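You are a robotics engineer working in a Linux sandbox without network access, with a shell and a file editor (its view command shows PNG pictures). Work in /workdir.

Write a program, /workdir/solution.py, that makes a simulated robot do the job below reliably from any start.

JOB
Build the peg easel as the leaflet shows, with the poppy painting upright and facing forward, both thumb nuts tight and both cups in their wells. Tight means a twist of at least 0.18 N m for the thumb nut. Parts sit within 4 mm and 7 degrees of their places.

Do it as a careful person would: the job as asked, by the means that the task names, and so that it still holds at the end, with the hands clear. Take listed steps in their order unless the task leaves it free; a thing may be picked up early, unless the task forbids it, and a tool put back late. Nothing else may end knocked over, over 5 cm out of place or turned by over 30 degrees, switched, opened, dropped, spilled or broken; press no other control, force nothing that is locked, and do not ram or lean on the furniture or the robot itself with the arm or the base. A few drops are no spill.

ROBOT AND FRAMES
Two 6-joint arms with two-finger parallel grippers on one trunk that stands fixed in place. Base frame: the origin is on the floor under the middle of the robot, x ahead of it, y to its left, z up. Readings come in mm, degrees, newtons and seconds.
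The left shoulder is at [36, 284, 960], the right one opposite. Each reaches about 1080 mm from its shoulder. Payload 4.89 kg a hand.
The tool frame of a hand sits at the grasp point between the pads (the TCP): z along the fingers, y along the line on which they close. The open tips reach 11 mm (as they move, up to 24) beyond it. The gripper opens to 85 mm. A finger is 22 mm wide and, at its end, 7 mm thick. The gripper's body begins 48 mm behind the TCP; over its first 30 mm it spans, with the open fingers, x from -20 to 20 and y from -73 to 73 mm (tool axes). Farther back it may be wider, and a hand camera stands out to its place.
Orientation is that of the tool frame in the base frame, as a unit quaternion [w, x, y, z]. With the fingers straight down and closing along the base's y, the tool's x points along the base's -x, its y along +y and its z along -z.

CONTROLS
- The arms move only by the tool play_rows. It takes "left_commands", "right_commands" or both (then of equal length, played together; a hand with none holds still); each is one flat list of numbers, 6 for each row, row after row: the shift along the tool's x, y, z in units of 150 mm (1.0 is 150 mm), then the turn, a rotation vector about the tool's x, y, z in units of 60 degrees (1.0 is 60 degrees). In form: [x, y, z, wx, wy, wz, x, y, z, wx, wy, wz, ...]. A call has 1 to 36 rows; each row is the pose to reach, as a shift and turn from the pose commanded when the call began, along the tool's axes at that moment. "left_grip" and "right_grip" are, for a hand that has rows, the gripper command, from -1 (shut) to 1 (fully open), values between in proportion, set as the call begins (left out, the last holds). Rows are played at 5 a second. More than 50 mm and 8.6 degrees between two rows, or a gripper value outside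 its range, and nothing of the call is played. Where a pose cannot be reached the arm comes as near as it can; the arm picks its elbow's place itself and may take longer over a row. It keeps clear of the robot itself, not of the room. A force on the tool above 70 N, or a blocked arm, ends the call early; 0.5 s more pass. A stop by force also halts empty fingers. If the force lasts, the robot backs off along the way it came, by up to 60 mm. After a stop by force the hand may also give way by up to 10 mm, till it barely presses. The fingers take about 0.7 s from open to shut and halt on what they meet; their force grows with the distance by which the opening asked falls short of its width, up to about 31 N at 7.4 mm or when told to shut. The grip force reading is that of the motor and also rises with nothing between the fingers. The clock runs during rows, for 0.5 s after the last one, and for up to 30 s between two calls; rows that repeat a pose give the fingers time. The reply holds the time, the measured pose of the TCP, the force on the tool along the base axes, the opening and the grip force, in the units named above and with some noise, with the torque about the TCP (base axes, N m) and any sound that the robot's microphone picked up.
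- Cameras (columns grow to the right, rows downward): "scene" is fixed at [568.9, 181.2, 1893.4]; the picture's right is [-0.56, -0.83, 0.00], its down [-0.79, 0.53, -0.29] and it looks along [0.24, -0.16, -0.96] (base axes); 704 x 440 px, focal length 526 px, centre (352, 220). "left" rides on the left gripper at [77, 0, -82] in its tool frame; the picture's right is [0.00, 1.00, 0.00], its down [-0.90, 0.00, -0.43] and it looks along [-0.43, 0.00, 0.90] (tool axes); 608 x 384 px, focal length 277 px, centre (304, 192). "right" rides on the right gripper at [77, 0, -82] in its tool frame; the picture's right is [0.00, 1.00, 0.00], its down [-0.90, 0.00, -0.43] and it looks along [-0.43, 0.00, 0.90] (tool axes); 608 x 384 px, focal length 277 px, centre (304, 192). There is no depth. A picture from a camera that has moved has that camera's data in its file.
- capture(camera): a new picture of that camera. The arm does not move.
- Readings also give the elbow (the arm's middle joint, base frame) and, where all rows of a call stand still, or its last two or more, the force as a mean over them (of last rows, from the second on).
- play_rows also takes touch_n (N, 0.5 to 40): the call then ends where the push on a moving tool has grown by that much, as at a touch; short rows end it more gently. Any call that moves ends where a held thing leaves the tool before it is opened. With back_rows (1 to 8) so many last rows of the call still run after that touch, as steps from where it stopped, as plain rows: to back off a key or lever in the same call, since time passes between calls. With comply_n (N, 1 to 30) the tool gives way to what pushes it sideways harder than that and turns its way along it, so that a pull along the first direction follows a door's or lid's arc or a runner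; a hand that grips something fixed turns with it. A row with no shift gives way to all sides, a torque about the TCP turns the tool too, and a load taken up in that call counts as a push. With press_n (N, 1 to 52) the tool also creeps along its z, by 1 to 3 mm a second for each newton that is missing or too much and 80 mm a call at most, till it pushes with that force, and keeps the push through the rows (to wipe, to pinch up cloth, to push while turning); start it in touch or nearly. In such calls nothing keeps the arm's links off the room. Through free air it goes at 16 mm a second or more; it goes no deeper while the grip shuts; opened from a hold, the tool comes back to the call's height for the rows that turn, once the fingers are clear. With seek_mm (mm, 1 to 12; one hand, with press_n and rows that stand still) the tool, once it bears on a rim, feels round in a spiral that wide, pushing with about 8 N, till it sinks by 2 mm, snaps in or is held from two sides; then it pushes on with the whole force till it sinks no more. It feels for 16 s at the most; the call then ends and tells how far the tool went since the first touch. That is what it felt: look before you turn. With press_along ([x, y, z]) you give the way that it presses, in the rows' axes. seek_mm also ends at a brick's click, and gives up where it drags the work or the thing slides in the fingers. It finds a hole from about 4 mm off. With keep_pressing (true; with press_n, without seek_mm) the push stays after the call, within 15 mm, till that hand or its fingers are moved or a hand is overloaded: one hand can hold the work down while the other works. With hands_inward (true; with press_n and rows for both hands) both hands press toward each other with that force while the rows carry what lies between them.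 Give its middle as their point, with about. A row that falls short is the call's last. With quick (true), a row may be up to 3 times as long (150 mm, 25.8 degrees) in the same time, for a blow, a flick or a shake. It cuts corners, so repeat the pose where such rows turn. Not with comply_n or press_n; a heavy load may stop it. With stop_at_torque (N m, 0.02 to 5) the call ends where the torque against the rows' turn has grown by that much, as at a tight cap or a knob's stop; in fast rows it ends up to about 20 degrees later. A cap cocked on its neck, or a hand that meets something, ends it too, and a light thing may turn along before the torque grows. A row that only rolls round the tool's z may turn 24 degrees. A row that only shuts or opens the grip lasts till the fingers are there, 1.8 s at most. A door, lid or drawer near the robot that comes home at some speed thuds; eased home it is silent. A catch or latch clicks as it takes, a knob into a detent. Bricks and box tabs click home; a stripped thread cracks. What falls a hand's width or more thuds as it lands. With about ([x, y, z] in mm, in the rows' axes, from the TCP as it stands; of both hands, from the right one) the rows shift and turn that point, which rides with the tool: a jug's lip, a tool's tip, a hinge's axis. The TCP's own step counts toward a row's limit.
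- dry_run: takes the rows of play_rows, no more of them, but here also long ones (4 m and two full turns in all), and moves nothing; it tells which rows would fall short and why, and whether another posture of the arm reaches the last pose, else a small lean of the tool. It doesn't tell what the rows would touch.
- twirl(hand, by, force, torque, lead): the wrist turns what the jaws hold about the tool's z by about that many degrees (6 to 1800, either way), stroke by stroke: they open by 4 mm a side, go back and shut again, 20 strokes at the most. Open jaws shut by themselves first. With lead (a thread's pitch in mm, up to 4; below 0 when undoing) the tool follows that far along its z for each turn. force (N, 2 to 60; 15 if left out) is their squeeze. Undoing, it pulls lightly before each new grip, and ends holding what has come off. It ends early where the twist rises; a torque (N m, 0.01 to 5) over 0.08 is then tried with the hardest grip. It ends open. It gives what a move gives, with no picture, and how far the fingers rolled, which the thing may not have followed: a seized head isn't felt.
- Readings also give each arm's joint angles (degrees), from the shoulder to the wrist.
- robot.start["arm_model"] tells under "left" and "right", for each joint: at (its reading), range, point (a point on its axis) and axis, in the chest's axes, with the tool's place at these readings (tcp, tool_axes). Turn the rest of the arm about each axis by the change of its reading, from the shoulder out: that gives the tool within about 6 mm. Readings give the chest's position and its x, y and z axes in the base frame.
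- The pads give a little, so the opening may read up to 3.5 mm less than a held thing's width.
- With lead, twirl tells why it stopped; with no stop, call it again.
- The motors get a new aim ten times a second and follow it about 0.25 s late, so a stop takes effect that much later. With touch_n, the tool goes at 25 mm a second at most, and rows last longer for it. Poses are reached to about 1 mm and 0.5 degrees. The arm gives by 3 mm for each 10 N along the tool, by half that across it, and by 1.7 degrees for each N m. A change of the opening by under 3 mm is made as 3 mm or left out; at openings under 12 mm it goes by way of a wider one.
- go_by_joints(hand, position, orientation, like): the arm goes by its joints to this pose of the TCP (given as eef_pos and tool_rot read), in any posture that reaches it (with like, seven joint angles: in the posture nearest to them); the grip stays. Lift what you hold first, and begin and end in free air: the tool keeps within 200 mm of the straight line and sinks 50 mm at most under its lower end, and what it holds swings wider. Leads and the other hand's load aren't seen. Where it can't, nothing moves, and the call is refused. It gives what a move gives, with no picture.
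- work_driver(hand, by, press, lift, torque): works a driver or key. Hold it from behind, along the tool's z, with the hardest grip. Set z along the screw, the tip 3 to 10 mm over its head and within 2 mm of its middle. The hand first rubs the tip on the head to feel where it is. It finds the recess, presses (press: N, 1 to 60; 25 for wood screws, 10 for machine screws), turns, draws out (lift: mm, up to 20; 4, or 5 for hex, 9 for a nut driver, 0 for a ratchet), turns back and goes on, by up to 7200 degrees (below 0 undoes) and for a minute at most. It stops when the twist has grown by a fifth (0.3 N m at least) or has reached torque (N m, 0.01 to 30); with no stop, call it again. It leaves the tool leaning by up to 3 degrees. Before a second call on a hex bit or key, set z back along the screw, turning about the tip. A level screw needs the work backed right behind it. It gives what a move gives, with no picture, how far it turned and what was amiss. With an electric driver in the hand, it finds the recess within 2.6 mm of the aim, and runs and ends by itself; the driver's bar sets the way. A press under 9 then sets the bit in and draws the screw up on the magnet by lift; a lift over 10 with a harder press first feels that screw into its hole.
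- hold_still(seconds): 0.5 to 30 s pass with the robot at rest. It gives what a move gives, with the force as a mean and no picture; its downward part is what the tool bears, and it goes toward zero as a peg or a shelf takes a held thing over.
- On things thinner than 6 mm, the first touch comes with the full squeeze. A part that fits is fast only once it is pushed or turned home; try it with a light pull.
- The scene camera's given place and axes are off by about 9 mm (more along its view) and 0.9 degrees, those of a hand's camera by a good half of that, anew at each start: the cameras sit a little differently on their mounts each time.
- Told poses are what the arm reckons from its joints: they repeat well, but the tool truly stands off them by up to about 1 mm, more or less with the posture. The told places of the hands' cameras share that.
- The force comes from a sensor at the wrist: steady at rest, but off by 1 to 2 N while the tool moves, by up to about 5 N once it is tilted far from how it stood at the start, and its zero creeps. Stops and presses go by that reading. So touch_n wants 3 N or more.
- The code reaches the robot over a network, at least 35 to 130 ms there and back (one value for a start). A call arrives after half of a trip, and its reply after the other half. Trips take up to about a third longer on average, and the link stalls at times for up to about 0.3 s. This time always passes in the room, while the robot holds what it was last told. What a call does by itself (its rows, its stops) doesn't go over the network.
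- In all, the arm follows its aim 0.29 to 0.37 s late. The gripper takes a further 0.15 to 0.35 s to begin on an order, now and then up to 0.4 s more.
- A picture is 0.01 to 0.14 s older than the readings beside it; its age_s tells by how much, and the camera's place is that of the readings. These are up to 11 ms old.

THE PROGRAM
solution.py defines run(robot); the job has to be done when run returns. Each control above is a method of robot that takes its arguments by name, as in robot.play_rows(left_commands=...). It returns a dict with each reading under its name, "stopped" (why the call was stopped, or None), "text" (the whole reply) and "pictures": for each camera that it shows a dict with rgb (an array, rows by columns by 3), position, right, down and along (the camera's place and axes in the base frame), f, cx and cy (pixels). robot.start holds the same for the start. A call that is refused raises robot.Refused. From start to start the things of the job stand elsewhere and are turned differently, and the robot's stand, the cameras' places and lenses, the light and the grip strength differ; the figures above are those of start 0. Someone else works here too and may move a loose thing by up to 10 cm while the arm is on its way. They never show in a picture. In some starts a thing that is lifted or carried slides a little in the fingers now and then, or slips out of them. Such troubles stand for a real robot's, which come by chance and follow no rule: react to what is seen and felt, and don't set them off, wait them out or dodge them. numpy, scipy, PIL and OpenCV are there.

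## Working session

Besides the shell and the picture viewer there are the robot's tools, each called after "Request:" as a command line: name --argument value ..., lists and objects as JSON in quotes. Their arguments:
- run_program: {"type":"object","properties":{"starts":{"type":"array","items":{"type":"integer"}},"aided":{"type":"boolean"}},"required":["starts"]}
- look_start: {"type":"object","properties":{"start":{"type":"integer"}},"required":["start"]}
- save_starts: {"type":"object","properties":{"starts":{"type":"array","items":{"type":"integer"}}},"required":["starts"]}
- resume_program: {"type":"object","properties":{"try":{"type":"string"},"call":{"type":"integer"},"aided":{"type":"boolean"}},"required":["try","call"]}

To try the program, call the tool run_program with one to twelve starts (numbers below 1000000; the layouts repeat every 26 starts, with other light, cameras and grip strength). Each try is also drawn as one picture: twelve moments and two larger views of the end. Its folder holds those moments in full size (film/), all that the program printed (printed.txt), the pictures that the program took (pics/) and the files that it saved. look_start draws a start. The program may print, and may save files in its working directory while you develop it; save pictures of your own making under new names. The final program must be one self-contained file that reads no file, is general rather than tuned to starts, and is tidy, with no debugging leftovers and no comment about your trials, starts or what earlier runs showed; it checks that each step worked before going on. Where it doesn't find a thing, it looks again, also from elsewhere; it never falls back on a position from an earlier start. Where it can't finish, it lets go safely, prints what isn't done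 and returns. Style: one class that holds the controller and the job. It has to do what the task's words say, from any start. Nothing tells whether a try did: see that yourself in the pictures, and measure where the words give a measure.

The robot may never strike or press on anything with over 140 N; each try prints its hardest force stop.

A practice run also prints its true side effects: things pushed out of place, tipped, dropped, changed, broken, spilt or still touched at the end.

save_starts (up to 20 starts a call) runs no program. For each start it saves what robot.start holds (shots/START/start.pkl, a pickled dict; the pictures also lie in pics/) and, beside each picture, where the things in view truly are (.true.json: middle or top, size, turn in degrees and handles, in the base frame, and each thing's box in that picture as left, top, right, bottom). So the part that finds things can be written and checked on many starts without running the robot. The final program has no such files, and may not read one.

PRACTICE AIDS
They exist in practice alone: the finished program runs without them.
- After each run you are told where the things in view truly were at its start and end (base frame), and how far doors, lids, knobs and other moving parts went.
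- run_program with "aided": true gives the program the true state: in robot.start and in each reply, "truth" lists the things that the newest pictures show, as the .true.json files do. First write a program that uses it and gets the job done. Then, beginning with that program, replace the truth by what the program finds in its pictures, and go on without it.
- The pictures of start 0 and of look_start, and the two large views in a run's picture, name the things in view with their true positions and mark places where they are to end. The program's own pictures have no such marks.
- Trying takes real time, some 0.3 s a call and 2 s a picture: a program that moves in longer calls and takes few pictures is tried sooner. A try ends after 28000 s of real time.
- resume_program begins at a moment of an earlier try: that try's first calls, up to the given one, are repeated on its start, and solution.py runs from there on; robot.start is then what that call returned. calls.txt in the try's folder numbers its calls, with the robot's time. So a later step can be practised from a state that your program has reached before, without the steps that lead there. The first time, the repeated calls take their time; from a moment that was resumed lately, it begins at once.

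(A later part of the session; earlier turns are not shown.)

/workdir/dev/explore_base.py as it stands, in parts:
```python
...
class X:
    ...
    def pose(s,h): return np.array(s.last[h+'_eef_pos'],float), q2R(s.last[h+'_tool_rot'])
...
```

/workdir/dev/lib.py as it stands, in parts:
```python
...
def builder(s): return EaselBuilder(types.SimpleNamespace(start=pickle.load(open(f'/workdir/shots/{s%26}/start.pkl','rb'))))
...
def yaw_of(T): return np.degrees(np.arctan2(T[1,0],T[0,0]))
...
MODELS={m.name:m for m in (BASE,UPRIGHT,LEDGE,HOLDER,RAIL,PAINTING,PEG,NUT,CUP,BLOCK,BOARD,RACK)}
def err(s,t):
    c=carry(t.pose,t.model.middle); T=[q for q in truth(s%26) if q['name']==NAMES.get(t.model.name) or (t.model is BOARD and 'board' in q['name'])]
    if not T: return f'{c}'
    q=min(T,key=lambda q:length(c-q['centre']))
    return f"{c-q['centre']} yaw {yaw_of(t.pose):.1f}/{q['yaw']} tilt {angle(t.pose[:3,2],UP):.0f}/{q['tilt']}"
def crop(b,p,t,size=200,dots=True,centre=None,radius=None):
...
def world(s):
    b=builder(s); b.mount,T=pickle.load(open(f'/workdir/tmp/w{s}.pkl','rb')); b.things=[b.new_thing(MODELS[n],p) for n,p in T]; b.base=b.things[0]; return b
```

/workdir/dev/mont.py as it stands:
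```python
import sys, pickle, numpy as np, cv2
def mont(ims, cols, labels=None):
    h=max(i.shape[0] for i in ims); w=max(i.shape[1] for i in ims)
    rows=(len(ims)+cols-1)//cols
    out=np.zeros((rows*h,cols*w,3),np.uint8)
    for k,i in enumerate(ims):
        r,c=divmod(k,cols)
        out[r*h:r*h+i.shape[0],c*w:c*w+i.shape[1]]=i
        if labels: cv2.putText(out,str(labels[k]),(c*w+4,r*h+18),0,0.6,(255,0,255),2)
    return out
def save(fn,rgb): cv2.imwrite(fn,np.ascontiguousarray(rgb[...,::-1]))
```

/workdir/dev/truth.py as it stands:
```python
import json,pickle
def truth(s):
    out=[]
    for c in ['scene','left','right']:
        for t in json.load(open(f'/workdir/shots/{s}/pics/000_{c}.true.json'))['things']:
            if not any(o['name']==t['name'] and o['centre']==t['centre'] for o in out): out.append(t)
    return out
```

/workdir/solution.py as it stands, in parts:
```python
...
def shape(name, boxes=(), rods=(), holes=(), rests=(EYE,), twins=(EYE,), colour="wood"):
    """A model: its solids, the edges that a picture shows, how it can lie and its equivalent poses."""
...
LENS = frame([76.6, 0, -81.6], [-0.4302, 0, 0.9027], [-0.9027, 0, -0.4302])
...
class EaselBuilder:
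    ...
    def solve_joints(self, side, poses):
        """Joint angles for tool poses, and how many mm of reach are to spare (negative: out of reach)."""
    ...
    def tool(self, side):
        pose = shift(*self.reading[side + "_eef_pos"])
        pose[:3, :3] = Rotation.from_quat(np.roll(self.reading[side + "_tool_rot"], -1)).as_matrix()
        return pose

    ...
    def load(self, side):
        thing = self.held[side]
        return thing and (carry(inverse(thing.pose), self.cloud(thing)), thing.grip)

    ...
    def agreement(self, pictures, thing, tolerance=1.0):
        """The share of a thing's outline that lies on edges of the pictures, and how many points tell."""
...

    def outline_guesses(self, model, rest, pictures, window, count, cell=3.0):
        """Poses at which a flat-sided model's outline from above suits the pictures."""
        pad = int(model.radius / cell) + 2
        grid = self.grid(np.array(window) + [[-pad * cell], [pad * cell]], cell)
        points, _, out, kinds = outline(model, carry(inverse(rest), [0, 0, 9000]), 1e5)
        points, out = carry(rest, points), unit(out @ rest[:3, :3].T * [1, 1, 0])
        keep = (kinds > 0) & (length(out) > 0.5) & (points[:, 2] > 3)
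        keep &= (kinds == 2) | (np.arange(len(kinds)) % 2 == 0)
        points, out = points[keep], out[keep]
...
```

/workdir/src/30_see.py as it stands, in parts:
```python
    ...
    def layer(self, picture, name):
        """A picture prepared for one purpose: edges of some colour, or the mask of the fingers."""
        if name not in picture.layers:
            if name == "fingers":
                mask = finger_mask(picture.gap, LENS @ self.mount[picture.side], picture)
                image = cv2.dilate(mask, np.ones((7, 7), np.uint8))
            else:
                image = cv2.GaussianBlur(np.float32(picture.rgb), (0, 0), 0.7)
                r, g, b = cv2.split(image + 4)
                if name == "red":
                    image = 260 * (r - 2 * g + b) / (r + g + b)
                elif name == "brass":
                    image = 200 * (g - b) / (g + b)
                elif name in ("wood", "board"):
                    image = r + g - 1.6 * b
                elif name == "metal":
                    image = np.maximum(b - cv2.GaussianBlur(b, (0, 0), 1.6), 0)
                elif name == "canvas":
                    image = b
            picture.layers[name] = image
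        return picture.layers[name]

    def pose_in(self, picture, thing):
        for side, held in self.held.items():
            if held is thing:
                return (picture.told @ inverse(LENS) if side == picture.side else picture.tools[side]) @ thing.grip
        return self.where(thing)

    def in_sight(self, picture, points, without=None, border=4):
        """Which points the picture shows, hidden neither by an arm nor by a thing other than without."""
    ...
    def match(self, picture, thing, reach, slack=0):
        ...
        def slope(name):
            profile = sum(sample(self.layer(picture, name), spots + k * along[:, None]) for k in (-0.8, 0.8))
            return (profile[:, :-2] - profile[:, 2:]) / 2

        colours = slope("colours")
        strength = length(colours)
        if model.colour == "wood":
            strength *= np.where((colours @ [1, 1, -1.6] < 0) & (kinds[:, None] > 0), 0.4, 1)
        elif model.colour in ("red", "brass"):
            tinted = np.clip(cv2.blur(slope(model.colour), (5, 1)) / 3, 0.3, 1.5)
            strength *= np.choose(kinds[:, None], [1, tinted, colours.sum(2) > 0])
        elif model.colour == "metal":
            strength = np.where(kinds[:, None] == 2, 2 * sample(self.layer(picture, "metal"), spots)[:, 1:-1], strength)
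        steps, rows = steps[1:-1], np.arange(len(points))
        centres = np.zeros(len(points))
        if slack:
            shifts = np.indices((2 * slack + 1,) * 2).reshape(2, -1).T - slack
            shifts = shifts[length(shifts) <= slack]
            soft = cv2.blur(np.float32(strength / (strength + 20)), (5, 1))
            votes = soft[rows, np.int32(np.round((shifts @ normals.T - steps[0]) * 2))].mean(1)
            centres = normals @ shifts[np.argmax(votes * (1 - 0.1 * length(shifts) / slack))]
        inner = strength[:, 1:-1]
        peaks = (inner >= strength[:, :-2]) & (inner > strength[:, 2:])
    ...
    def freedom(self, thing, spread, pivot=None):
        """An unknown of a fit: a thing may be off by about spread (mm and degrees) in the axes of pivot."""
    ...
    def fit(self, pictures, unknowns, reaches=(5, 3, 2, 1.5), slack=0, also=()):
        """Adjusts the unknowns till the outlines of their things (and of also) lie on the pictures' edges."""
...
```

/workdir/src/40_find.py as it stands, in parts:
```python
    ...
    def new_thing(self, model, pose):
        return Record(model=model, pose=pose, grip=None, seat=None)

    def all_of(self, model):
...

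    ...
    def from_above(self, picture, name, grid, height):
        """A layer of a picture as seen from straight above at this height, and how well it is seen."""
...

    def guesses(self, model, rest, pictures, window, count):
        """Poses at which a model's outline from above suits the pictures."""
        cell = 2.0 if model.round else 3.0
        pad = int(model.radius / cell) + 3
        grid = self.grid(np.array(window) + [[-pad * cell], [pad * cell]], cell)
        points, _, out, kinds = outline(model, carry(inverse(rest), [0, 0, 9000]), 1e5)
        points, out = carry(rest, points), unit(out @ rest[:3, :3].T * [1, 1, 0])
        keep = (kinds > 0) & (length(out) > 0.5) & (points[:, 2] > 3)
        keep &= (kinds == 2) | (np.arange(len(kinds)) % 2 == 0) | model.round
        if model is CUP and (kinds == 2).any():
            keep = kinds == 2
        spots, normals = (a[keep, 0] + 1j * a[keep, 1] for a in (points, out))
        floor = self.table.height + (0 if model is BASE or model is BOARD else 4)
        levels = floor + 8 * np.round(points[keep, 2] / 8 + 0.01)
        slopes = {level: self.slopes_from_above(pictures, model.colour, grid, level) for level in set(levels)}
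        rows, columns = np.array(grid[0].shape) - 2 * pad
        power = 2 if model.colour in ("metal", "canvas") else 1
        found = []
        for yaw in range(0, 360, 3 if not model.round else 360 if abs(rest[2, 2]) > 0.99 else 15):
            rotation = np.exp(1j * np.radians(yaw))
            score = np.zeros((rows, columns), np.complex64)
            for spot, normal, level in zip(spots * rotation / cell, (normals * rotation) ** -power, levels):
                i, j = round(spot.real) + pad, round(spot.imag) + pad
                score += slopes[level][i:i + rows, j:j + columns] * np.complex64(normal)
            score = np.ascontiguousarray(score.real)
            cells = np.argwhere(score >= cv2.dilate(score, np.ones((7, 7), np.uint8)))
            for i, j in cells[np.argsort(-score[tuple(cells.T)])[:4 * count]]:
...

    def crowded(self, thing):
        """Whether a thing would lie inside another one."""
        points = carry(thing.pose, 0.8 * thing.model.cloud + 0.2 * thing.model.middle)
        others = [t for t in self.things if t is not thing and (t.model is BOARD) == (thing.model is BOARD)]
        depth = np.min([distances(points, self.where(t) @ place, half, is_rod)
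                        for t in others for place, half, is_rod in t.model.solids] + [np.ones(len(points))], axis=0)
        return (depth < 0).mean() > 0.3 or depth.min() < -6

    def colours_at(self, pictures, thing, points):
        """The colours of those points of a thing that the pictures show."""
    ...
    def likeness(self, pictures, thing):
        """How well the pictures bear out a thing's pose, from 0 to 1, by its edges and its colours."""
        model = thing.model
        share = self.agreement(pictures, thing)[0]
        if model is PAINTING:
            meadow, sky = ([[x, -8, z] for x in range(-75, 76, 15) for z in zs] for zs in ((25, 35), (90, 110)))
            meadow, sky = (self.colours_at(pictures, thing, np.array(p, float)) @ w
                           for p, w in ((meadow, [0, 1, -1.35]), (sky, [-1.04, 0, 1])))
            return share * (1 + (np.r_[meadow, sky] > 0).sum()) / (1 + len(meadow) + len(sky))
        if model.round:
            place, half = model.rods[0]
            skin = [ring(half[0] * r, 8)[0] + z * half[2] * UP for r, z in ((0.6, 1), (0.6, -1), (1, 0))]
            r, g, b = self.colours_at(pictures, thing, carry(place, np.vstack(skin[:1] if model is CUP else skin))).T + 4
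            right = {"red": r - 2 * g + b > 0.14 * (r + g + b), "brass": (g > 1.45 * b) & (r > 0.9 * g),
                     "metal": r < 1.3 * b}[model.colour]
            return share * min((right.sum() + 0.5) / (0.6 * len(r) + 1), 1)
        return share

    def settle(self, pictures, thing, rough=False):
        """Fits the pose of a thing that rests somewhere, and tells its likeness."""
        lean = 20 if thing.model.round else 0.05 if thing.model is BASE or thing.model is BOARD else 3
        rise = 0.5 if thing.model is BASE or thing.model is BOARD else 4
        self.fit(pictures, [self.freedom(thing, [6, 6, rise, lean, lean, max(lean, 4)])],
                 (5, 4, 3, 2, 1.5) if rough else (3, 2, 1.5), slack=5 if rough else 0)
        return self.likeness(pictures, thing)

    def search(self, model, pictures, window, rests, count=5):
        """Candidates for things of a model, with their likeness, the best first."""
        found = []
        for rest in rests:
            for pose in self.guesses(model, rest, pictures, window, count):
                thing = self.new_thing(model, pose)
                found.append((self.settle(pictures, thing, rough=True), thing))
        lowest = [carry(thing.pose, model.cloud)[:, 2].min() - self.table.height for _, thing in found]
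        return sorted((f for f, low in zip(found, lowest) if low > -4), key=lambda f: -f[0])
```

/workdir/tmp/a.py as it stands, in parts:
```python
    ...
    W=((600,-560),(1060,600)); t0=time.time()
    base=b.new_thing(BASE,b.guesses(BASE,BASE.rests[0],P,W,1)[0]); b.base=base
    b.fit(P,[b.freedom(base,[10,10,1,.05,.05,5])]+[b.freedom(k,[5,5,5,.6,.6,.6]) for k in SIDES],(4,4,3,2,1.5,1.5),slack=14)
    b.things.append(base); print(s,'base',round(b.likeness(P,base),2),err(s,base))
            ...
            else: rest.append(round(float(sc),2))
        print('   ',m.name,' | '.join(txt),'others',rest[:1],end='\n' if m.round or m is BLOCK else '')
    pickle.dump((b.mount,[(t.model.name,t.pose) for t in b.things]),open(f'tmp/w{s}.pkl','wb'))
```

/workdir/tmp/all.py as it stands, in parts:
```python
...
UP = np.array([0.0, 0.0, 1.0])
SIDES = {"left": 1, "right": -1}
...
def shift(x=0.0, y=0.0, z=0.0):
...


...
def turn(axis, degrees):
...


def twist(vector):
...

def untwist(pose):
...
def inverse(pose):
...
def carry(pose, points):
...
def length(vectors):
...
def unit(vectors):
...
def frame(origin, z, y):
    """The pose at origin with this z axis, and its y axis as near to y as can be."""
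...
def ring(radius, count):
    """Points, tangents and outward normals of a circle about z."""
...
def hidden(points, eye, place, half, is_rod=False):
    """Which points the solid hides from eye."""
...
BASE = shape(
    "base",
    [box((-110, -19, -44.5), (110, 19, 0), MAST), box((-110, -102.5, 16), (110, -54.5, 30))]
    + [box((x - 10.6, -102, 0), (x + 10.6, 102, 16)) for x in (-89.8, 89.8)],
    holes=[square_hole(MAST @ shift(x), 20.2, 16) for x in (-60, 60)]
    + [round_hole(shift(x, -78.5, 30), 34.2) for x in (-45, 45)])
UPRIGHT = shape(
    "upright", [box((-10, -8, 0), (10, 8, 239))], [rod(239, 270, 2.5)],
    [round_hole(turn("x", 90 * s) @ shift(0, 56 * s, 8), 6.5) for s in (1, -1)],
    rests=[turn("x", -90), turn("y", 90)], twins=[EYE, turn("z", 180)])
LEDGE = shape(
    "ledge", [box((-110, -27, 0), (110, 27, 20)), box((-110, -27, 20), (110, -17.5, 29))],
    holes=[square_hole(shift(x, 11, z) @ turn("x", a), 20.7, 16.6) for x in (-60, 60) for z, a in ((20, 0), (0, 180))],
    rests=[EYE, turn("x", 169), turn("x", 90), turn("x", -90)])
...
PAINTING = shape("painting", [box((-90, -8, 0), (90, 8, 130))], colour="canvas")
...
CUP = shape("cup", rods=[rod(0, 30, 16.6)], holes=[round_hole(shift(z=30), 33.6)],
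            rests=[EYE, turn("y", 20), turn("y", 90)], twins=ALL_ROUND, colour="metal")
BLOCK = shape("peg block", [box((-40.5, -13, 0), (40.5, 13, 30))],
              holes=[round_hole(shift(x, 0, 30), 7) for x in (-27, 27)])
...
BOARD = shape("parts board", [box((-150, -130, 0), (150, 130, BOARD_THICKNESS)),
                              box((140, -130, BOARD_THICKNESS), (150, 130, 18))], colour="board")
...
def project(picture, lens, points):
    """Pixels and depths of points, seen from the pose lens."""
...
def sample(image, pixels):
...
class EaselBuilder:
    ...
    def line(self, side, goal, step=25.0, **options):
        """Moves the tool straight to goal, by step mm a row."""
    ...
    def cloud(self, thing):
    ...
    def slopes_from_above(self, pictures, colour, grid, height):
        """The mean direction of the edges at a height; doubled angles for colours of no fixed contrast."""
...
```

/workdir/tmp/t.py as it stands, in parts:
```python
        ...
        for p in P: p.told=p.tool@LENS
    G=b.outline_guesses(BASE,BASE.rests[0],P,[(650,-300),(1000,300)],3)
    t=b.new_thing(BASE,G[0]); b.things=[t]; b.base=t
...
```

View /workdir/tmp/m.png

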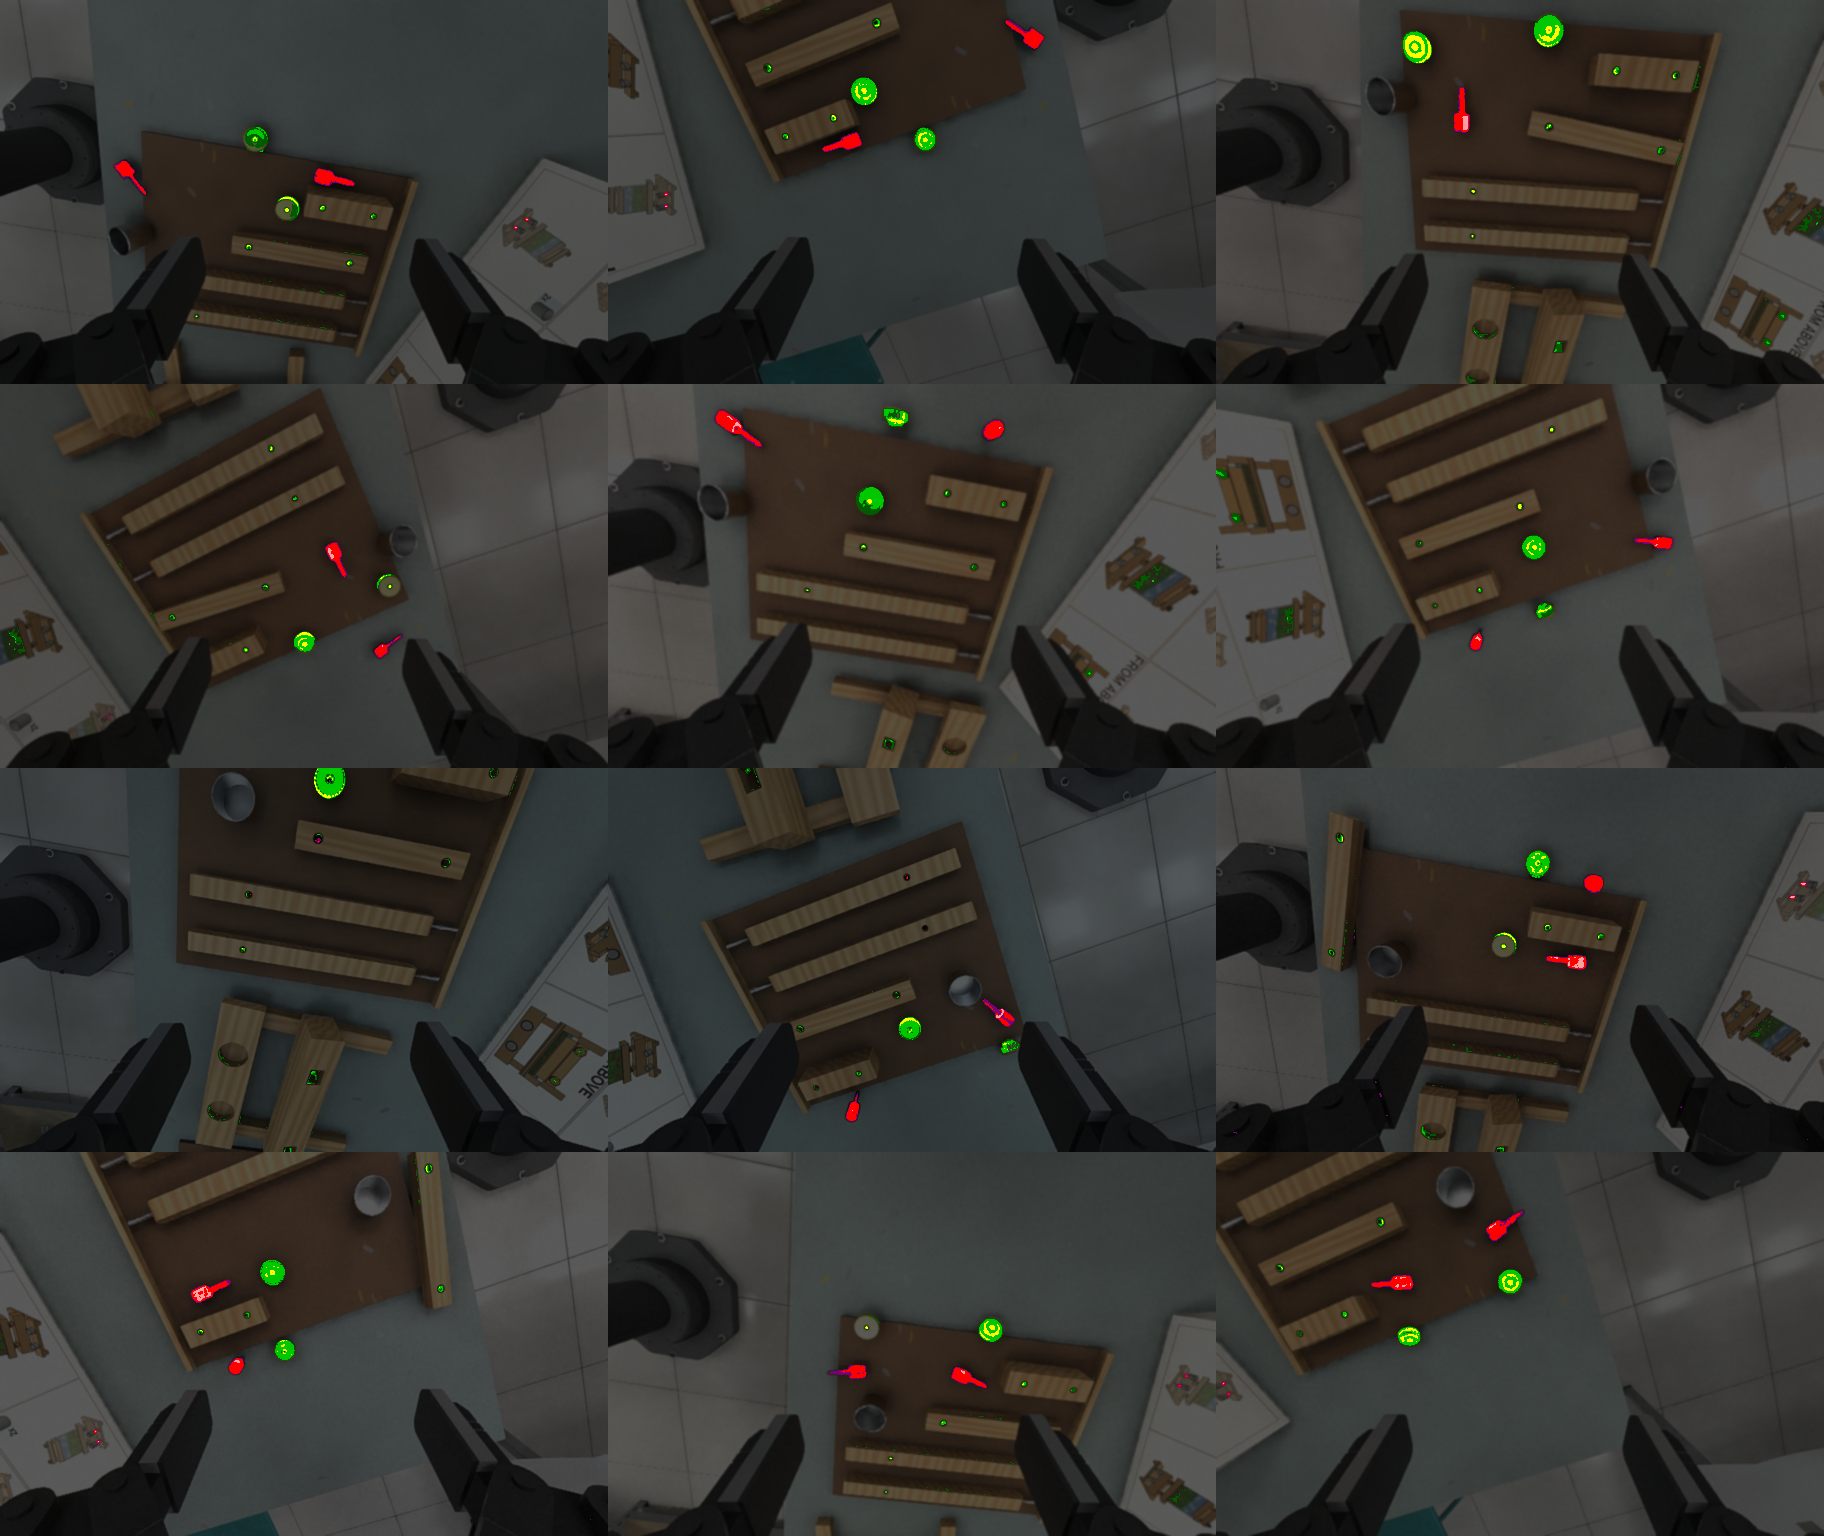

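```bash
cd /workdir && python3 - <<'E'
s=open('src/30_see.py').read()
s=s.replace('''                    image = 260 * (r - 2 * g + b) / (r + g + b)
''','''                    image = np.clip(13 * (r - 2 * g + b) / (r + g + b) - 0.75, 0, 1)
''')
s=s.replace('''                    image = 200 * (g - b) / (g + b)
''','''                    glare = (g > 0.955 * r) & (r > 0.93 * g) & (g > 190) & (b < 0.9 * g)
                    image = np.maximum(np.clip(10 * (g - b) / (g + b) - 2.2, 0, 1) * (r > 0.9 * g), glare)
''')
s=s.replace('''            tinted = np.clip(cv2.blur(slope(model.colour), (5, 1)) / 3, 0.3, 1.5)
''','''            tinted = np.clip(cv2.blur(slope(model.colour), (7, 1)) * 8, 0.3, 2)
''')
open('src/30_see.py','w').write(s)
f=open('src/40_find.py').read()
i=f.index("    def crowded(self")
f=f[:i]+'''    def rays(self, pictures, thing):
        """For each picture, its eye, points around a thing and how much of the thing's colour shows there."""
        model = thing.model
        disc = np.indices((27, 27, 1)).reshape(3, -1).T / 13 - [1, 1, 0]
        disc = disc[length(disc) <= 1] * (model.radius + 5)
        rays = []
        for picture in pictures:
            lens, middle = self.lens(picture), carry(self.pose_in(picture, thing), model.middle)
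            points = carry(frame(middle, middle - lens[:3, 3], lens[:3, 1]), disc)
            points = points[self.in_sight(picture, points, thing, border=1)]
            if len(points) > 40:
                tints = sample(self.layer(picture, model.colour), project(picture, lens, points[None])[0])[0]
                rays.append((picture, lens[:3, 3], points, np.clip(tints, 0, 1)))
        return rays

    def overlap(self, rays, thing):
        """How well a thing's silhouettes and its colour cover each other, from 0 to 1."""
        eyes, ends, tints = [np.zeros((0, 3))], [np.zeros((0, 3))], [[]]
        for picture, eye, points, tint in rays:
            back = inverse(self.pose_in(picture, thing))
            eyes.append(np.tile(carry(back, eye), (len(points), 1)))
            ends.append(carry(back, 2 * points - eye))
            tints.append(tint)
        eyes, ends, tints = (np.concatenate(part) for part in (eyes, ends, tints))
        covered = np.any([hidden(ends, eyes, place, half + 0.5, True) for place, half in thing.model.rods], axis=0)
        return (covered * tints).sum() / (np.maximum(covered, tints).sum() + 10)

    def spot_guesses(self, model, pictures, window, count):
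        """Poses at which a small coloured part covers spots of its colour."""
        grid, votes = self.grid(window, 3.0), []
        heights = self.table.height + np.array([12, 33])
        for height in heights:
            views = [self.from_above(picture, model.colour, grid, height) for picture in pictures]
            vote = sum(image * weight for image, weight in views) / (0.2 + sum(weight for _, weight in views))
            votes.append(cv2.GaussianBlur(vote, (0, 0), 1.8))
        score = np.max(votes, axis=0)
        cells = np.argwhere((score >= cv2.dilate(score, np.ones((15, 15), np.uint8))) & (score > 0.06))
        axes = [turn("z", a) @ turn("y", b) for b, step in ((0, 360), (180, 360), (90, 20), (45, 30), (135, 45))
                for a in range(0, 360, step)]
        poses = []
        for i, j in cells[np.argsort(-score[tuple(cells.T)])[:count]]:
            centre = np.array([grid[0][i, j], grid[1][i, j], heights[np.argmax([vote[i, j] for vote in votes])]])
            for _ in range(3):
                lines = [(tint @ points / tint.sum(), eye, tint.sum()) for _, eye, points, tint
                         in self.rays(pictures, self.new_thing(model, shift(*centre - model.middle))) if tint.sum() > 5]
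                across = [weight * (np.eye(3) - np.outer(*[unit(spot - eye)] * 2)) for spot, eye, weight in lines]
                centre = centre + np.linalg.solve(sum(across) + np.eye(3), sum(
                    (a @ (line[0] - centre) for a, line in zip(across, lines)), np.zeros(3)))
            rays = self.rays(pictures, self.new_thing(model, shift(*centre - model.middle)))
            tries = [self.new_thing(model, shift(*centre) @ axis @ shift(*-model.cloud.mean(0))) for axis in axes]
            for thing in sorted(tries, key=lambda t: -self.overlap(rays, t))[:4]:
                best = self.overlap(rays, thing)
                for size in np.linspace(1, 0.2, 60 if best > 0.3 else 0):
                    step = twist(self.random.normal(size=6) * size * [1.5, 1.5, 1.5, 8, 8, 0])
                    other = self.new_thing(model, thing.pose @ shift(*model.middle) @ step @ shift(*-model.middle))
                    share = self.overlap(rays, other)
                    if share > best:
                        best, thing = share, other
                if best > 0.3:
                    poses.append(thing.pose)
        return poses

'''+f[i:]
i=f.index("        if model.round:\n            place, half"); j=f.index("    def settle")
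f=f[:i]+'''        if model is CUP:
            r, g, b = self.colours_at(pictures, thing, ring(10, 8)[0] + 30 * UP).T + 4
            return share * min(((r < 1.3 * b).sum() + 0.5) / (0.6 * len(r) + 1), 1)
        if model.round:
            return 0.4 * share + 0.6 * self.overlap(self.rays(pictures, thing), thing)
        return share

'''+f[j:]
i=f.index("        found = []\n        for rest in rests:"); j=f.index("        lowest = ")
f=f[:i]+'''        if model.colour in ("red", "brass"):
            poses = self.spot_guesses(model, pictures, window, count)
        else:
            poses = [pose for rest in rests for pose in self.outline_guesses(model, rest, pictures, window, count)]
        things = [self.new_thing(model, pose) for pose in poses]
        found = [(self.settle(pictures, thing, rough=model.colour not in ("red", "brass")), thing) for thing in things]
'''+f[j:]
f=f.replace("def guesses(","def outline_guesses(")
open('src/40_find.py','w').write(f)
a=open('tmp/a.py').read()
a=a.replace("b.guesses","b.outline_guesses").replace("[10,10,1,","[10,10,.1,").replace("    pickle.dump(","""        if m is BLOCK:
            b.fit(P,[b.freedom(t,[3,3,.05 if t.model in (BASE,BOARD) else 2,*[.05 if t.model is BASE or t.model is BOARD else 2]*2,2]) for t in b.things if t.model is not PAINTING]+[b.freedom(k,[5,5,5,.6,.6,.6]) for k in SIDES],(2,1.5))
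            print('   cal',[untwist(b.mount[k]) for k in SIDES],err(s,base),[err(s,t)[:22] for t in b.all_of(UPRIGHT)+b.all_of(LEDGE)])
    pickle.dump(""").replace("t.model in (BASE,BOARD)","t.model is BASE or t.model is BOARD").replace("'others',rest[:1]","'others',rest[:1],round(time.time()-t0,1)")
open('tmp/a.py','w').write(a)
E
python3 tmp/a.py 9 6 1 |grep -v board & python3 tmp/a.py 4 7 12 |grep -v board > tmp/o; wait; cat tmp/o
```

```text
9 base 0.95 [-0.63  0.21 -0.59] yaw -91.1/-91.0 tilt 0/0
   cal [array([-3.91,  3.14,  1.37, -0.53,  0.12, -0.  ]), array([ 3.84, -4.74,  7.6 , -0.16,  0.64,  0.27])] [-0.7   0.19 -0.62] yaw -91.1/-91.0 tilt 0/0 ['[-1.2   0.62  0.17] ya', '[-1.16  0.56  0.27] ya', '[-0.3   0.64  0.32] ya']
    cup 0.90 [-0.89  0.42  1.39] yaw -179.4/-90.0 tilt 1/0 | 0.88 [-0.12  0.95  0.53] yaw 1.5/179.0 tilt 0/0 others [0.18] 3.5
    nut 0.88 [-0.72  0.32  0.33] yaw -25.4/-112.0 tilt 5/0 | 0.82 [-1.7   0.6   0.56] yaw 20.2/-82.0 tilt 4/0 others [] 2.0
    peg 0.80 [-0.7   0.37  0.28] yaw 102.7/-87.0 tilt 91/90 | 0.77 [-1.22  1.15 -0.03] yaw -27.2/-146.0 tilt 2/0 others [0.56] 2.3
6 base 0.96 [ 1.12 -0.21 -0.46] yaw 86.4/86.0 tilt 0/0
   cal [array([ 0.76,  1.68, -0.21, -0.4 , -0.43, -0.32]), array([ 3.16,  2.59,  0.36,  0.13, -0.27,  0.07])] [ 1.1  -0.23 -0.45] yaw 86.4/86.0 tilt 0/0 ['[ 0.34 -0.26  0.24] ya', '[ 0.38 -0.31  0.33] ya', '[0.55 0.11 0.61] yaw 0']
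    cup 0.89 [ 0.62 -0.74  0.93] yaw 4.6/134.0 tilt 4/0 | 0.80 [ 0.2  -0.53  1.23] yaw 176.7/81.0 tilt 12/15 others [0.35] 3.5
    nut 0.86 [ 0.79 -0.3   0.12] yaw -30.0/-125.0 tilt 3/0 | 0.55 [-0.55  0.96 -0.02] yaw 57.9/1.0 tilt 77/90 others [] 1.8
    peg 0.73 [ 1.25 -1.03  0.62] yaw 41.8/-79.0 tilt 96/93 | 0.48 [ 2.21  3.29 11.12] yaw -115.5/146.0 tilt 37/0 others [] 2.0
1 base 0.97 [-0.59 -2.1  -0.5 ] yaw 6.2/6.0 tilt 0/0
   cal [array([-0.2 ,  3.49,  3.99,  0.04, -0.68, -0.19]), array([-4.66, -0.78,  3.2 ,  0.03, -0.09, -0.25])] [-0.6  -2.18 -0.47] yaw 6.2/6.0 tilt 0/0 ['[-0.42 -1.42 -0.28] ya', '[-0.38 -1.51 -0.38] ya', '[ 0.02 -1.46  0.86] ya']
    cup 0.81 [-0.92 -0.86 -0.62] yaw 4.7/104.0 tilt 22/24 | 0.81 [-1.11 -1.51  0.43] yaw -171.2/-83.0 tilt 22/24 others [0.31] 3.9
    nut 0.90 [ 0.05 -1.48 -0.47] yaw -104.6/-23.0 tilt 1/0 | 0.81 [-0.34 -1.47 -0.74] yaw 2.6/50.0 tilt 1/0 others [] 2.4
    peg 0.73 [-0.28 -1.07 -0.96] yaw 36.3/39.0 tilt 91/92 | 0.36 [-0.9  -0.76 -2.43] yaw 157.9/-94.0 tilt 100/90 others [0.35] 2.0
4 base 0.91 [-0.53  0.66 -0.74] yaw -89.1/-89.0 tilt 0/0
   cal [array([-0.8 , -4.96, -5.73,  0.08, -0.17, -0.22]), array([-0.31,  2.63, -0.23,  0.24, -0.27,  0.17])] [-0.55  0.48 -0.81] yaw -89.1/-89.0 tilt 0/0 ['[-0.4   1.41 -0.32] ya', '[ 0.22  1.1  -0.38] ya', '[-0.56  0.02  0.52] ya']
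    cup 0.80 [-0.21  1.38  0.71] yaw 5.4/-77.0 tilt 20/21 | 0.73 [-0.94 -0.11  1.82] yaw -0.1/-55.0 tilt 13/15 others [0.18] 3.7
    nut 0.83 [1.14 0.48 0.  ] yaw -22.8/-64.0 tilt 2/0 | 0.81 [-0.32  1.19 -0.44] yaw 73.1/92.0 tilt 5/0 others [] 2.2
    peg 0.81 [ 0.78  1.37 -0.63] yaw 4.1/6.0 tilt 89/90 | 0.34 [ 2.19  2.87 -1.53] yaw 42.5/112.0 tilt 95/90 others [] 1.9
7 base 0.94 [ 1.05 -0.   -0.63] yaw -95.0/-95.0 tilt 0/0
   cal [array([ 1.5 , -0.64, 11.26,  0.23,  0.09,  0.23]), array([-2.48,  1.14, -1.03, -0.22, -0.51, -0.18])] [ 1.1  -0.04 -0.63] yaw -95.0/-95.0 tilt 0/0 ['[1.31 0.36 0.2 ] yaw -', '[1.21 0.47 0.17] yaw -', '[0.91 0.59 0.24] yaw -']
    cup 0.89 [ 1.55  0.15 -0.19] yaw -5.8/-126.0 tilt 2/0 | 0.83 [1.35 0.59 1.38] yaw 2.0/77.0 tilt 2/0 others [0.03] 3.8
    nut 0.86 [ 1.49  0.26 -0.13] yaw -14.5/-47.0 tilt 2/0 | 0.82 [ 1.07  0.06 -0.55] yaw 127.7/173.0 tilt 53/49 others [] 1.4
    peg 0.63 [0.25 2.98 0.52] yaw 163.1/-151.0 tilt 70/90 | 0.45 [ 7.53  9.93 11.35] yaw -94.9/79.0 tilt 76/0 others [0.41] 1.6
12 base 0.96 [-0.81  0.54 -0.54] yaw 9.3/9.0 tilt 0/0
   cal [array([ 0.74, -4.62,  5.65,  0.15,  0.04, -0.21]), array([-2.72, -1.54,  9.87, -0.35,  0.09,  0.31])] [-0.75  0.54 -0.58] yaw 9.3/9.0 tilt 0/0 ['[-0.58  0.55 -0.16] ya', '[ 0.05  0.59 -0.18] ya', '[-0.6   0.18  0.3 ] ya']
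    cup 0.94 [0.47 0.79 0.51] yaw 137.5/-87.0 tilt 1/0 | 0.81 [-0.93  0.02  0.6 ] yaw -0.3/95.0 tilt 3/0 others [0.08] 3.7
    nut 0.82 [-0.35  0.75  0.3 ] yaw -29.6/3.0 tilt 1/0 | 0.68 [-0.63  0.42  1.2 ] yaw 114.7/69.0 tilt 40/42 others [] 2.8
    peg 0.81 [ 0.31  0.27 -0.27] yaw 74.8/-106.0 tilt 90/90 | 0.74 [0.28 0.93 0.37] yaw 100.4/103.0 tilt 90/90 others [] 2.5
```

```bash
cd /workdir && cat > tmp/b.py <<'E'
exec(open('/workdir/dev/lib.py').read())
import solution
ims=[]
for s,name in ((7,'peg'),(4,'peg'),(6,'peg'),(1,'peg')):
    b=world(s); P=pickle.load(open(f'runs/007_start{s}/survey.pkl','rb'))
    for q in [q for q in truth(s) if name in q['name']]:
        t=min(b.all_of(MODELS[name]),key=lambda t:length(carry(t.pose,t.model.middle)-q['centre']))
        R=b.rays(P,t); print(s,b.overlap(R,t),b.agreement(P,t),[(len(r[2]),int(r[3].sum())) for r in R])
        c=[]
        for p,eye,pts,tint in R[:5]:
            p2=Record(**vars(p)); p2.rgb=np.uint8(p.rgb*0.6); p2.rgb[...,0]+=np.uint8(b.layer(p,'red')*100)
            o=crop(b,p2,t,180,centre=np.array(q['centre']))
            if o is not None: c.append(o)
        ims+=c+[np.zeros((180,180,3),np.uint8)]*(5-len(c))
save('tmp/m.png',mont(ims,10))
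E
python3 tmp/b.py
```

```text
7 0.589537451177347 (np.float64(0.5256968926416603), np.float64(143.1)) [(529, 84), (506, 82), (170, 10)]
7 0.4585158985868055 (np.float64(0.43463493089636734), np.float64(172.0)) [(529, 59), (529, 59), (403, 21)]
4 0.31834984093512636 (np.float64(0.39662549945775855), np.float64(81.2)) [(529, 67), (428, 61), (243, 25)]
4 0.8182758740103417 (np.float64(0.7940757522563617), np.float64(365.3)) [(529, 98), (529, 97), (529, 88), (529, 82), (529, 97), (423, 56)]
6 0.6976279420231177 (np.float64(0.7736256195144325), np.float64(225.05)) [(529, 83), (529, 80), (73, 0), (482, 59), (529, 76)]
6 0.504340730780149 (np.float64(0.43733609334709556), np.float64(274.5)) [(529, 52), (529, 43), (447, 53), (254, 29), (529, 46), (465, 35)]
1 0.6808701383165292 (np.float64(0.7874802710076324), np.float64(141.59999999999997)) [(529, 76), (529, 67), (133, 3), (524, 75), (89, 0), (99, 9)]
1 0.3646891303915591 (np.float64(0.34098577364261123), np.float64(215.9)) [(158, 38), (431, 102), (293, 28), (248, 7), (424, 100), (163, 0), (231, 3)]
```

View /workdir/tmp/m.png

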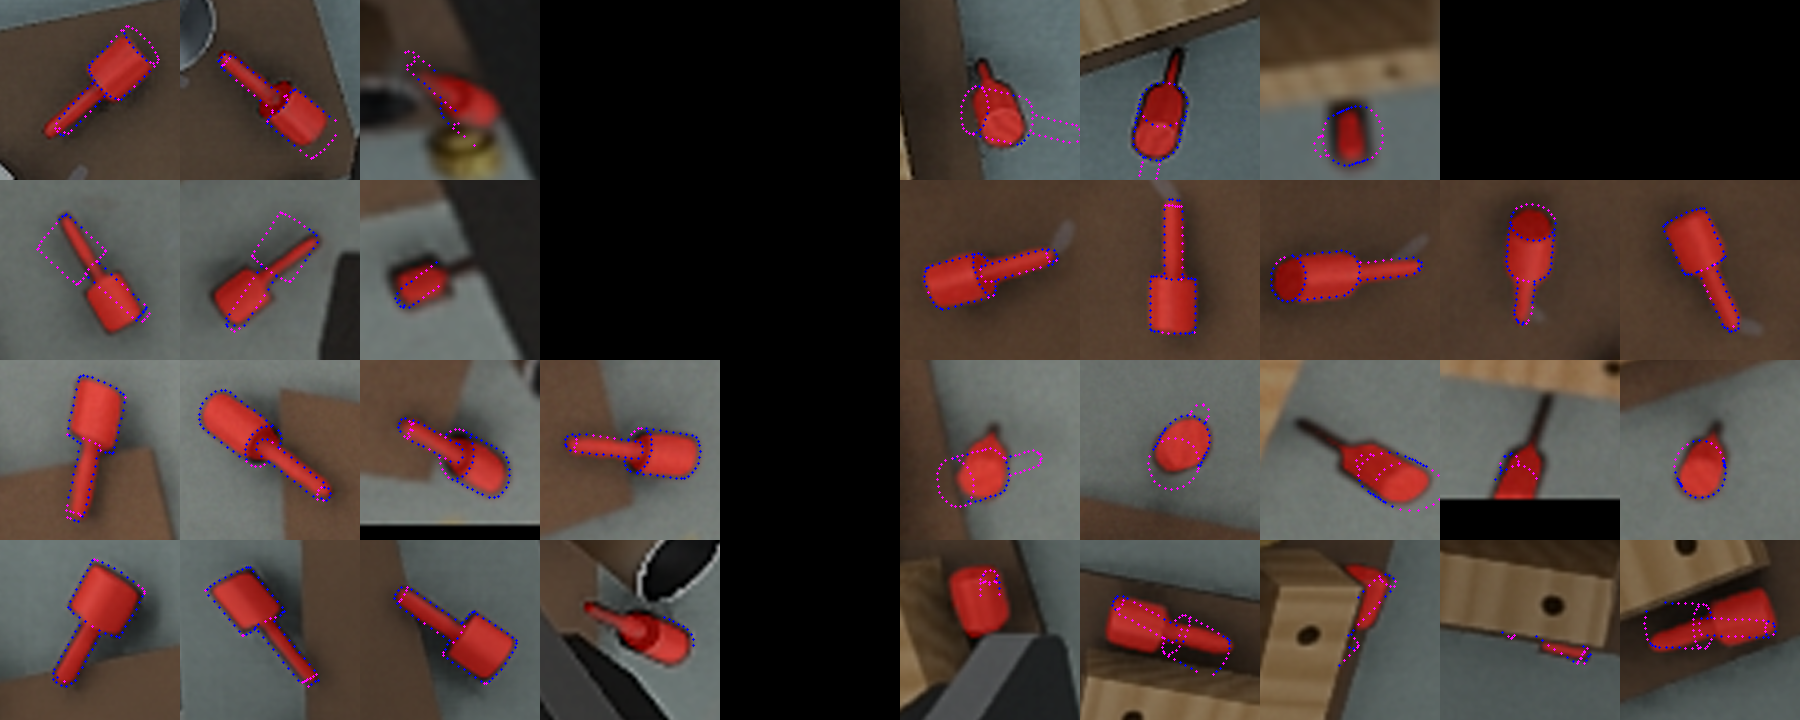

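```bash
cd /workdir && python3 - <<'E'
f=open('src/40_find.py').read()
f=f.replace('''        poses = []
        for i, j in cells''','''        heart = np.average([place[:3, 3] for place, _ in model.rods], 0, [h[0] ** 1.3 * h[2] for _, h in model.rods])
        poses = []
        for i, j in cells''').replace("shift(*-model.cloud.mean(0))","shift(*-heart)")
f=f.replace("            if len(points) > 40:","            if len(points) > 40 and length(middle - lens[:3, 3]) < 460:")
open('src/40_find.py','w').write(f)
E
python3 tmp/a.py 9 6 1 |grep -E "^ +(peg|nut) " & python3 tmp/a.py 4 7 12 |grep -E "^ +(peg|nut) " > tmp/o; wait; cat tmp/o
```

```text
    nut 0.89 [-0.7   0.3   0.31] yaw -24.7/-112.0 tilt 5/0 | 0.85 [-1.39  0.76  0.44] yaw -29.6/-82.0 tilt 3/0 others [] 1.9
    peg 0.80 [-0.67  0.47  0.12] yaw 96.3/-87.0 tilt 91/90 | 0.79 [-1.22  1.23 -0.15] yaw 8.6/-146.0 tilt 1/0 others [0.63] 2.1
    nut 0.89 [ 0.91 -0.25  0.17] yaw 170.8/-125.0 tilt 4/0 | 0.55 [-0.76  0.79 -0.28] yaw 56.4/1.0 tilt 86/90 others [] 1.7
    peg 0.72 [ 1.19 -1.09  0.44] yaw 36.1/-79.0 tilt 95/93 | 0.70 [1.31 1.59 0.01] yaw -140.1/146.0 tilt 7/0 others [] 1.9
    nut 0.91 [ 0.21 -1.49 -0.36] yaw 162.3/-23.0 tilt 4/0 | 0.84 [-0.29 -1.56 -0.77] yaw -10.2/50.0 tilt 2/0 others [] 1.9
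    peg 0.77 [ 0.26 -0.93 -1.76] yaw -131.8/-94.0 tilt 88/90 | 0.74 [-0.3  -1.05 -0.92] yaw -133.6/39.0 tilt 92/92 others [0.65] 1.9
    nut 0.87 [ 0.96  0.51 -0.11] yaw 26.8/-64.0 tilt 3/0 | 0.81 [-0.31  1.41 -0.39] yaw 18.6/92.0 tilt 4/0 others [] 1.6
    peg 0.82 [ 0.79  1.45 -0.19] yaw -173.0/6.0 tilt 89/90 | 0.68 [ 0.17  1.44 -0.39] yaw 101.0/112.0 tilt 88/90 others [] 1.8
    nut 0.89 [ 1.59  0.33 -0.27] yaw 17.2/-47.0 tilt 3/0 | 0.82 [ 0.82  0.03 -0.28] yaw 93.7/173.0 tilt 54/49 others [] 1.2
    peg 0.77 [ 1.3  0.1 -0.1] yaw -146.8/-151.0 tilt 90/90 | 0.71 [1.4  0.34 0.35] yaw 4.1/79.0 tilt 2/0 others [0.64] 1.5
    nut 0.83 [-0.21  0.63  0.42] yaw 21.2/3.0 tilt 1/0 | 0.75 [-0.25  0.2   0.76] yaw 99.8/69.0 tilt 44/42 others [] 1.7
    peg 0.82 [ 0.3   0.31 -0.24] yaw -107.0/-106.0 tilt 90/90 | 0.76 [0.3  1.02 0.26] yaw 100.5/103.0 tilt 90/90 others [0.52] 2.3
```

```bash
cd /workdir && cat > tmp/b.py <<'E'
exec(open('/workdir/dev/lib.py').read())
import solution
b=builder(0); print(b.links['left'].limits.tolist(), b.robot.start['left_tool_rot'], b.robot.start['right_tool_rot'],b.robot.start['left_eef_pos'], b.robot.start['left_joint angles'], b.solve_joints('left',b.tool('left')))
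print({k:v for k,v in b.robot.start['pictures']['left'].items() if k!='rgb'})
for s in (1,4,6,7,9,12):
    b=world(s); P=pickle.load(open(f'runs/007_start{s}/survey.pkl','rb'))
    xb=np.mean([t.pose[0,3] for t in b.all_of(BOARD)])
    grid=b.grid(((xb-290,-500),(xb-160,500)),2.0)
    sl=b.slopes_from_above(P,'canvas',grid,740).real
    best=max((sl[np.clip(np.int32(i+k*grid[1][0]/2+.5),0,len(sl)-1),np.arange(sl.shape[1])].mean(),grid[0][i,0],k) for i in range(len(sl)) for k in np.arange(-.08,.081,.004))
    print(s,xb,best,[round(yaw_of(t.pose),1) for t in b.all_of(BOARD)])
    if s==1:
        for p in P[:4]: print(untwist(inverse(p.tool@LENS)@p.told),untwist(inverse(p.aim@LENS)@p.told))
E
python3 tmp/b.py; tail -5 runs/006_start0/calls.txt | cut -c1-300; cat runs/006_start0/printed.txt | tail -12 | cut -c1-400
```

```text
[[-170.0, 170.0], [-95.0, 112.0], [2.0, 164.0], [-66.0, 273.0], [-170.0, 170.0], [-175.0, 175.0]] [0.0, 0.0, 1.0, 0.0] [0.0, 0.0, 1.0, 0.001] [608.5, 186.6, 1013.8] [10.1, 14.5, 0.0, 92.7, 107.2, 90.0, 10.1] (array([ 10.04,  14.49,  92.65, 107.14,  90.  ,  10.04]), array(249.31))
{'position': array([ 531.9,  186.4, 1095.4]), 'right': array([-0.,  1.,  0.]), 'down': array([0.9 , 0.  , 0.43]), 'along': array([ 0.43,  0.  , -0.9 ]), 'f': 277.4, 'cx': 304.0, 'cy': 192.0, 'age_s': 0.036}
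1 810.4851594142901 (np.float32(0.25221267), np.float64(610.4851594142901), np.float64(6.938893903907228e-17)) [np.float64(-0.0), np.float64(-3.9)]
[ 0.14 -0.67 -0.48 -0.01 -0.    0.01] [ 0.03 -0.7  -0.06  0.15 -0.09 -0.14]
[-0.22 -1.   -0.23 -0.05 -0.05 -0.06] [-0.26 -1.26  0.52 -0.08 -0.21 -0.02]
[ 0.11 -0.69 -0.36 -0.12 -0.14 -0.  ] [-0.49 -0.92 -0.07 -0.09 -0.01  0.  ]
[ 0.25 -0.48 -0.22  0.04 -0.04 -0.02] [ 0.5  -0.79  0.28  0.27 -0.09  0.09]
4 861.8984300062195 (np.float32(0.12995748), np.float64(659.8984300062195), np.float64(6.938893903907228e-17)) [np.float64(6.3), np.float64(-0.0)]
6 810.7359562969782 (np.float32(0.23578174), np.float64(610.7359562969782), np.float64(6.938893903907228e-17)) [np.float64(0.0), np.float64(0.0)]
7 864.909292563397 (np.float32(0.1362294), np.float64(662.909292563397), np.float64(6.938893903907228e-17)) [np.float64(-0.0), np.float64(-0.5)]
9 799.8815740965715 (np.float32(0.23068567), np.float64(609.8815740965715), np.float64(6.938893903907228e-17)) [np.float64(-0.6), np.float64(0.1)]
12 921.5147339004372 (np.float32(0.18359996), np.float64(709.5147339004372), np.float64(6.938893903907228e-17)) [np.float64(2.6), np.float64(1.4)]
57 83.2 s hold_still
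58 85.5 s play_rows
59 86.7 s play_rows
60 89.8 s play_rows
61 89.8 s capture
right_mean force: [-0.79, 0.34, -4.12]
right_torque: [0.07, -0.16, 0.01]
right_finger_gap: 38.0
right_gripper_force: 31.1
right_joint angles: [23.3, 65.9, 0.0, 29.7, 90.7, 101.2, 23.8]
right_elbow: [413.9, -260.0, 1133.1]
chest position: [-0.1, -0.2, 959.9]
chest axes: [[1.0, 0.0, -0.0001], [0.0, 1.0, 0.0], [0.0001, 0.0, 1.0]]
hold 78.9 None [788.7, -24.9, 849.7] [-0.076, 0.703, 0.703, -0.072] F [0.0, 0.2, -4.7] [-0.05, -0.14, 0.03] gap 38.0 30.8
down 82.1 stopped in row 7 (right hand): the force on the tool changed by as much as was asked; the commanded pose now lies on the row's line, as far along as the tool got [788.1, -24.9, 789.1] [-0.074, 0.703, 0.703, -0.074] F [-0.7, 0.6, -2.4] [-0.04, -0.31, 0.06] gap 38.0 31.0
hold 83.2 None [788.1, -24.8, 789.1] [-0.074, 0.703, 0.703, -0.074] F [-0.4, -0.4, -3.6] [0.18, -0.33, 0.0] gap 38.0 30.9
grip0.5 85.5 None [788.0, -24.8, 789.1] [-0.073, 0.703, 0.703, -0.074] F [-0.4, -0.4, -0.6] [0.03, -0.09, 0.02] gap 63.7 0.0
```

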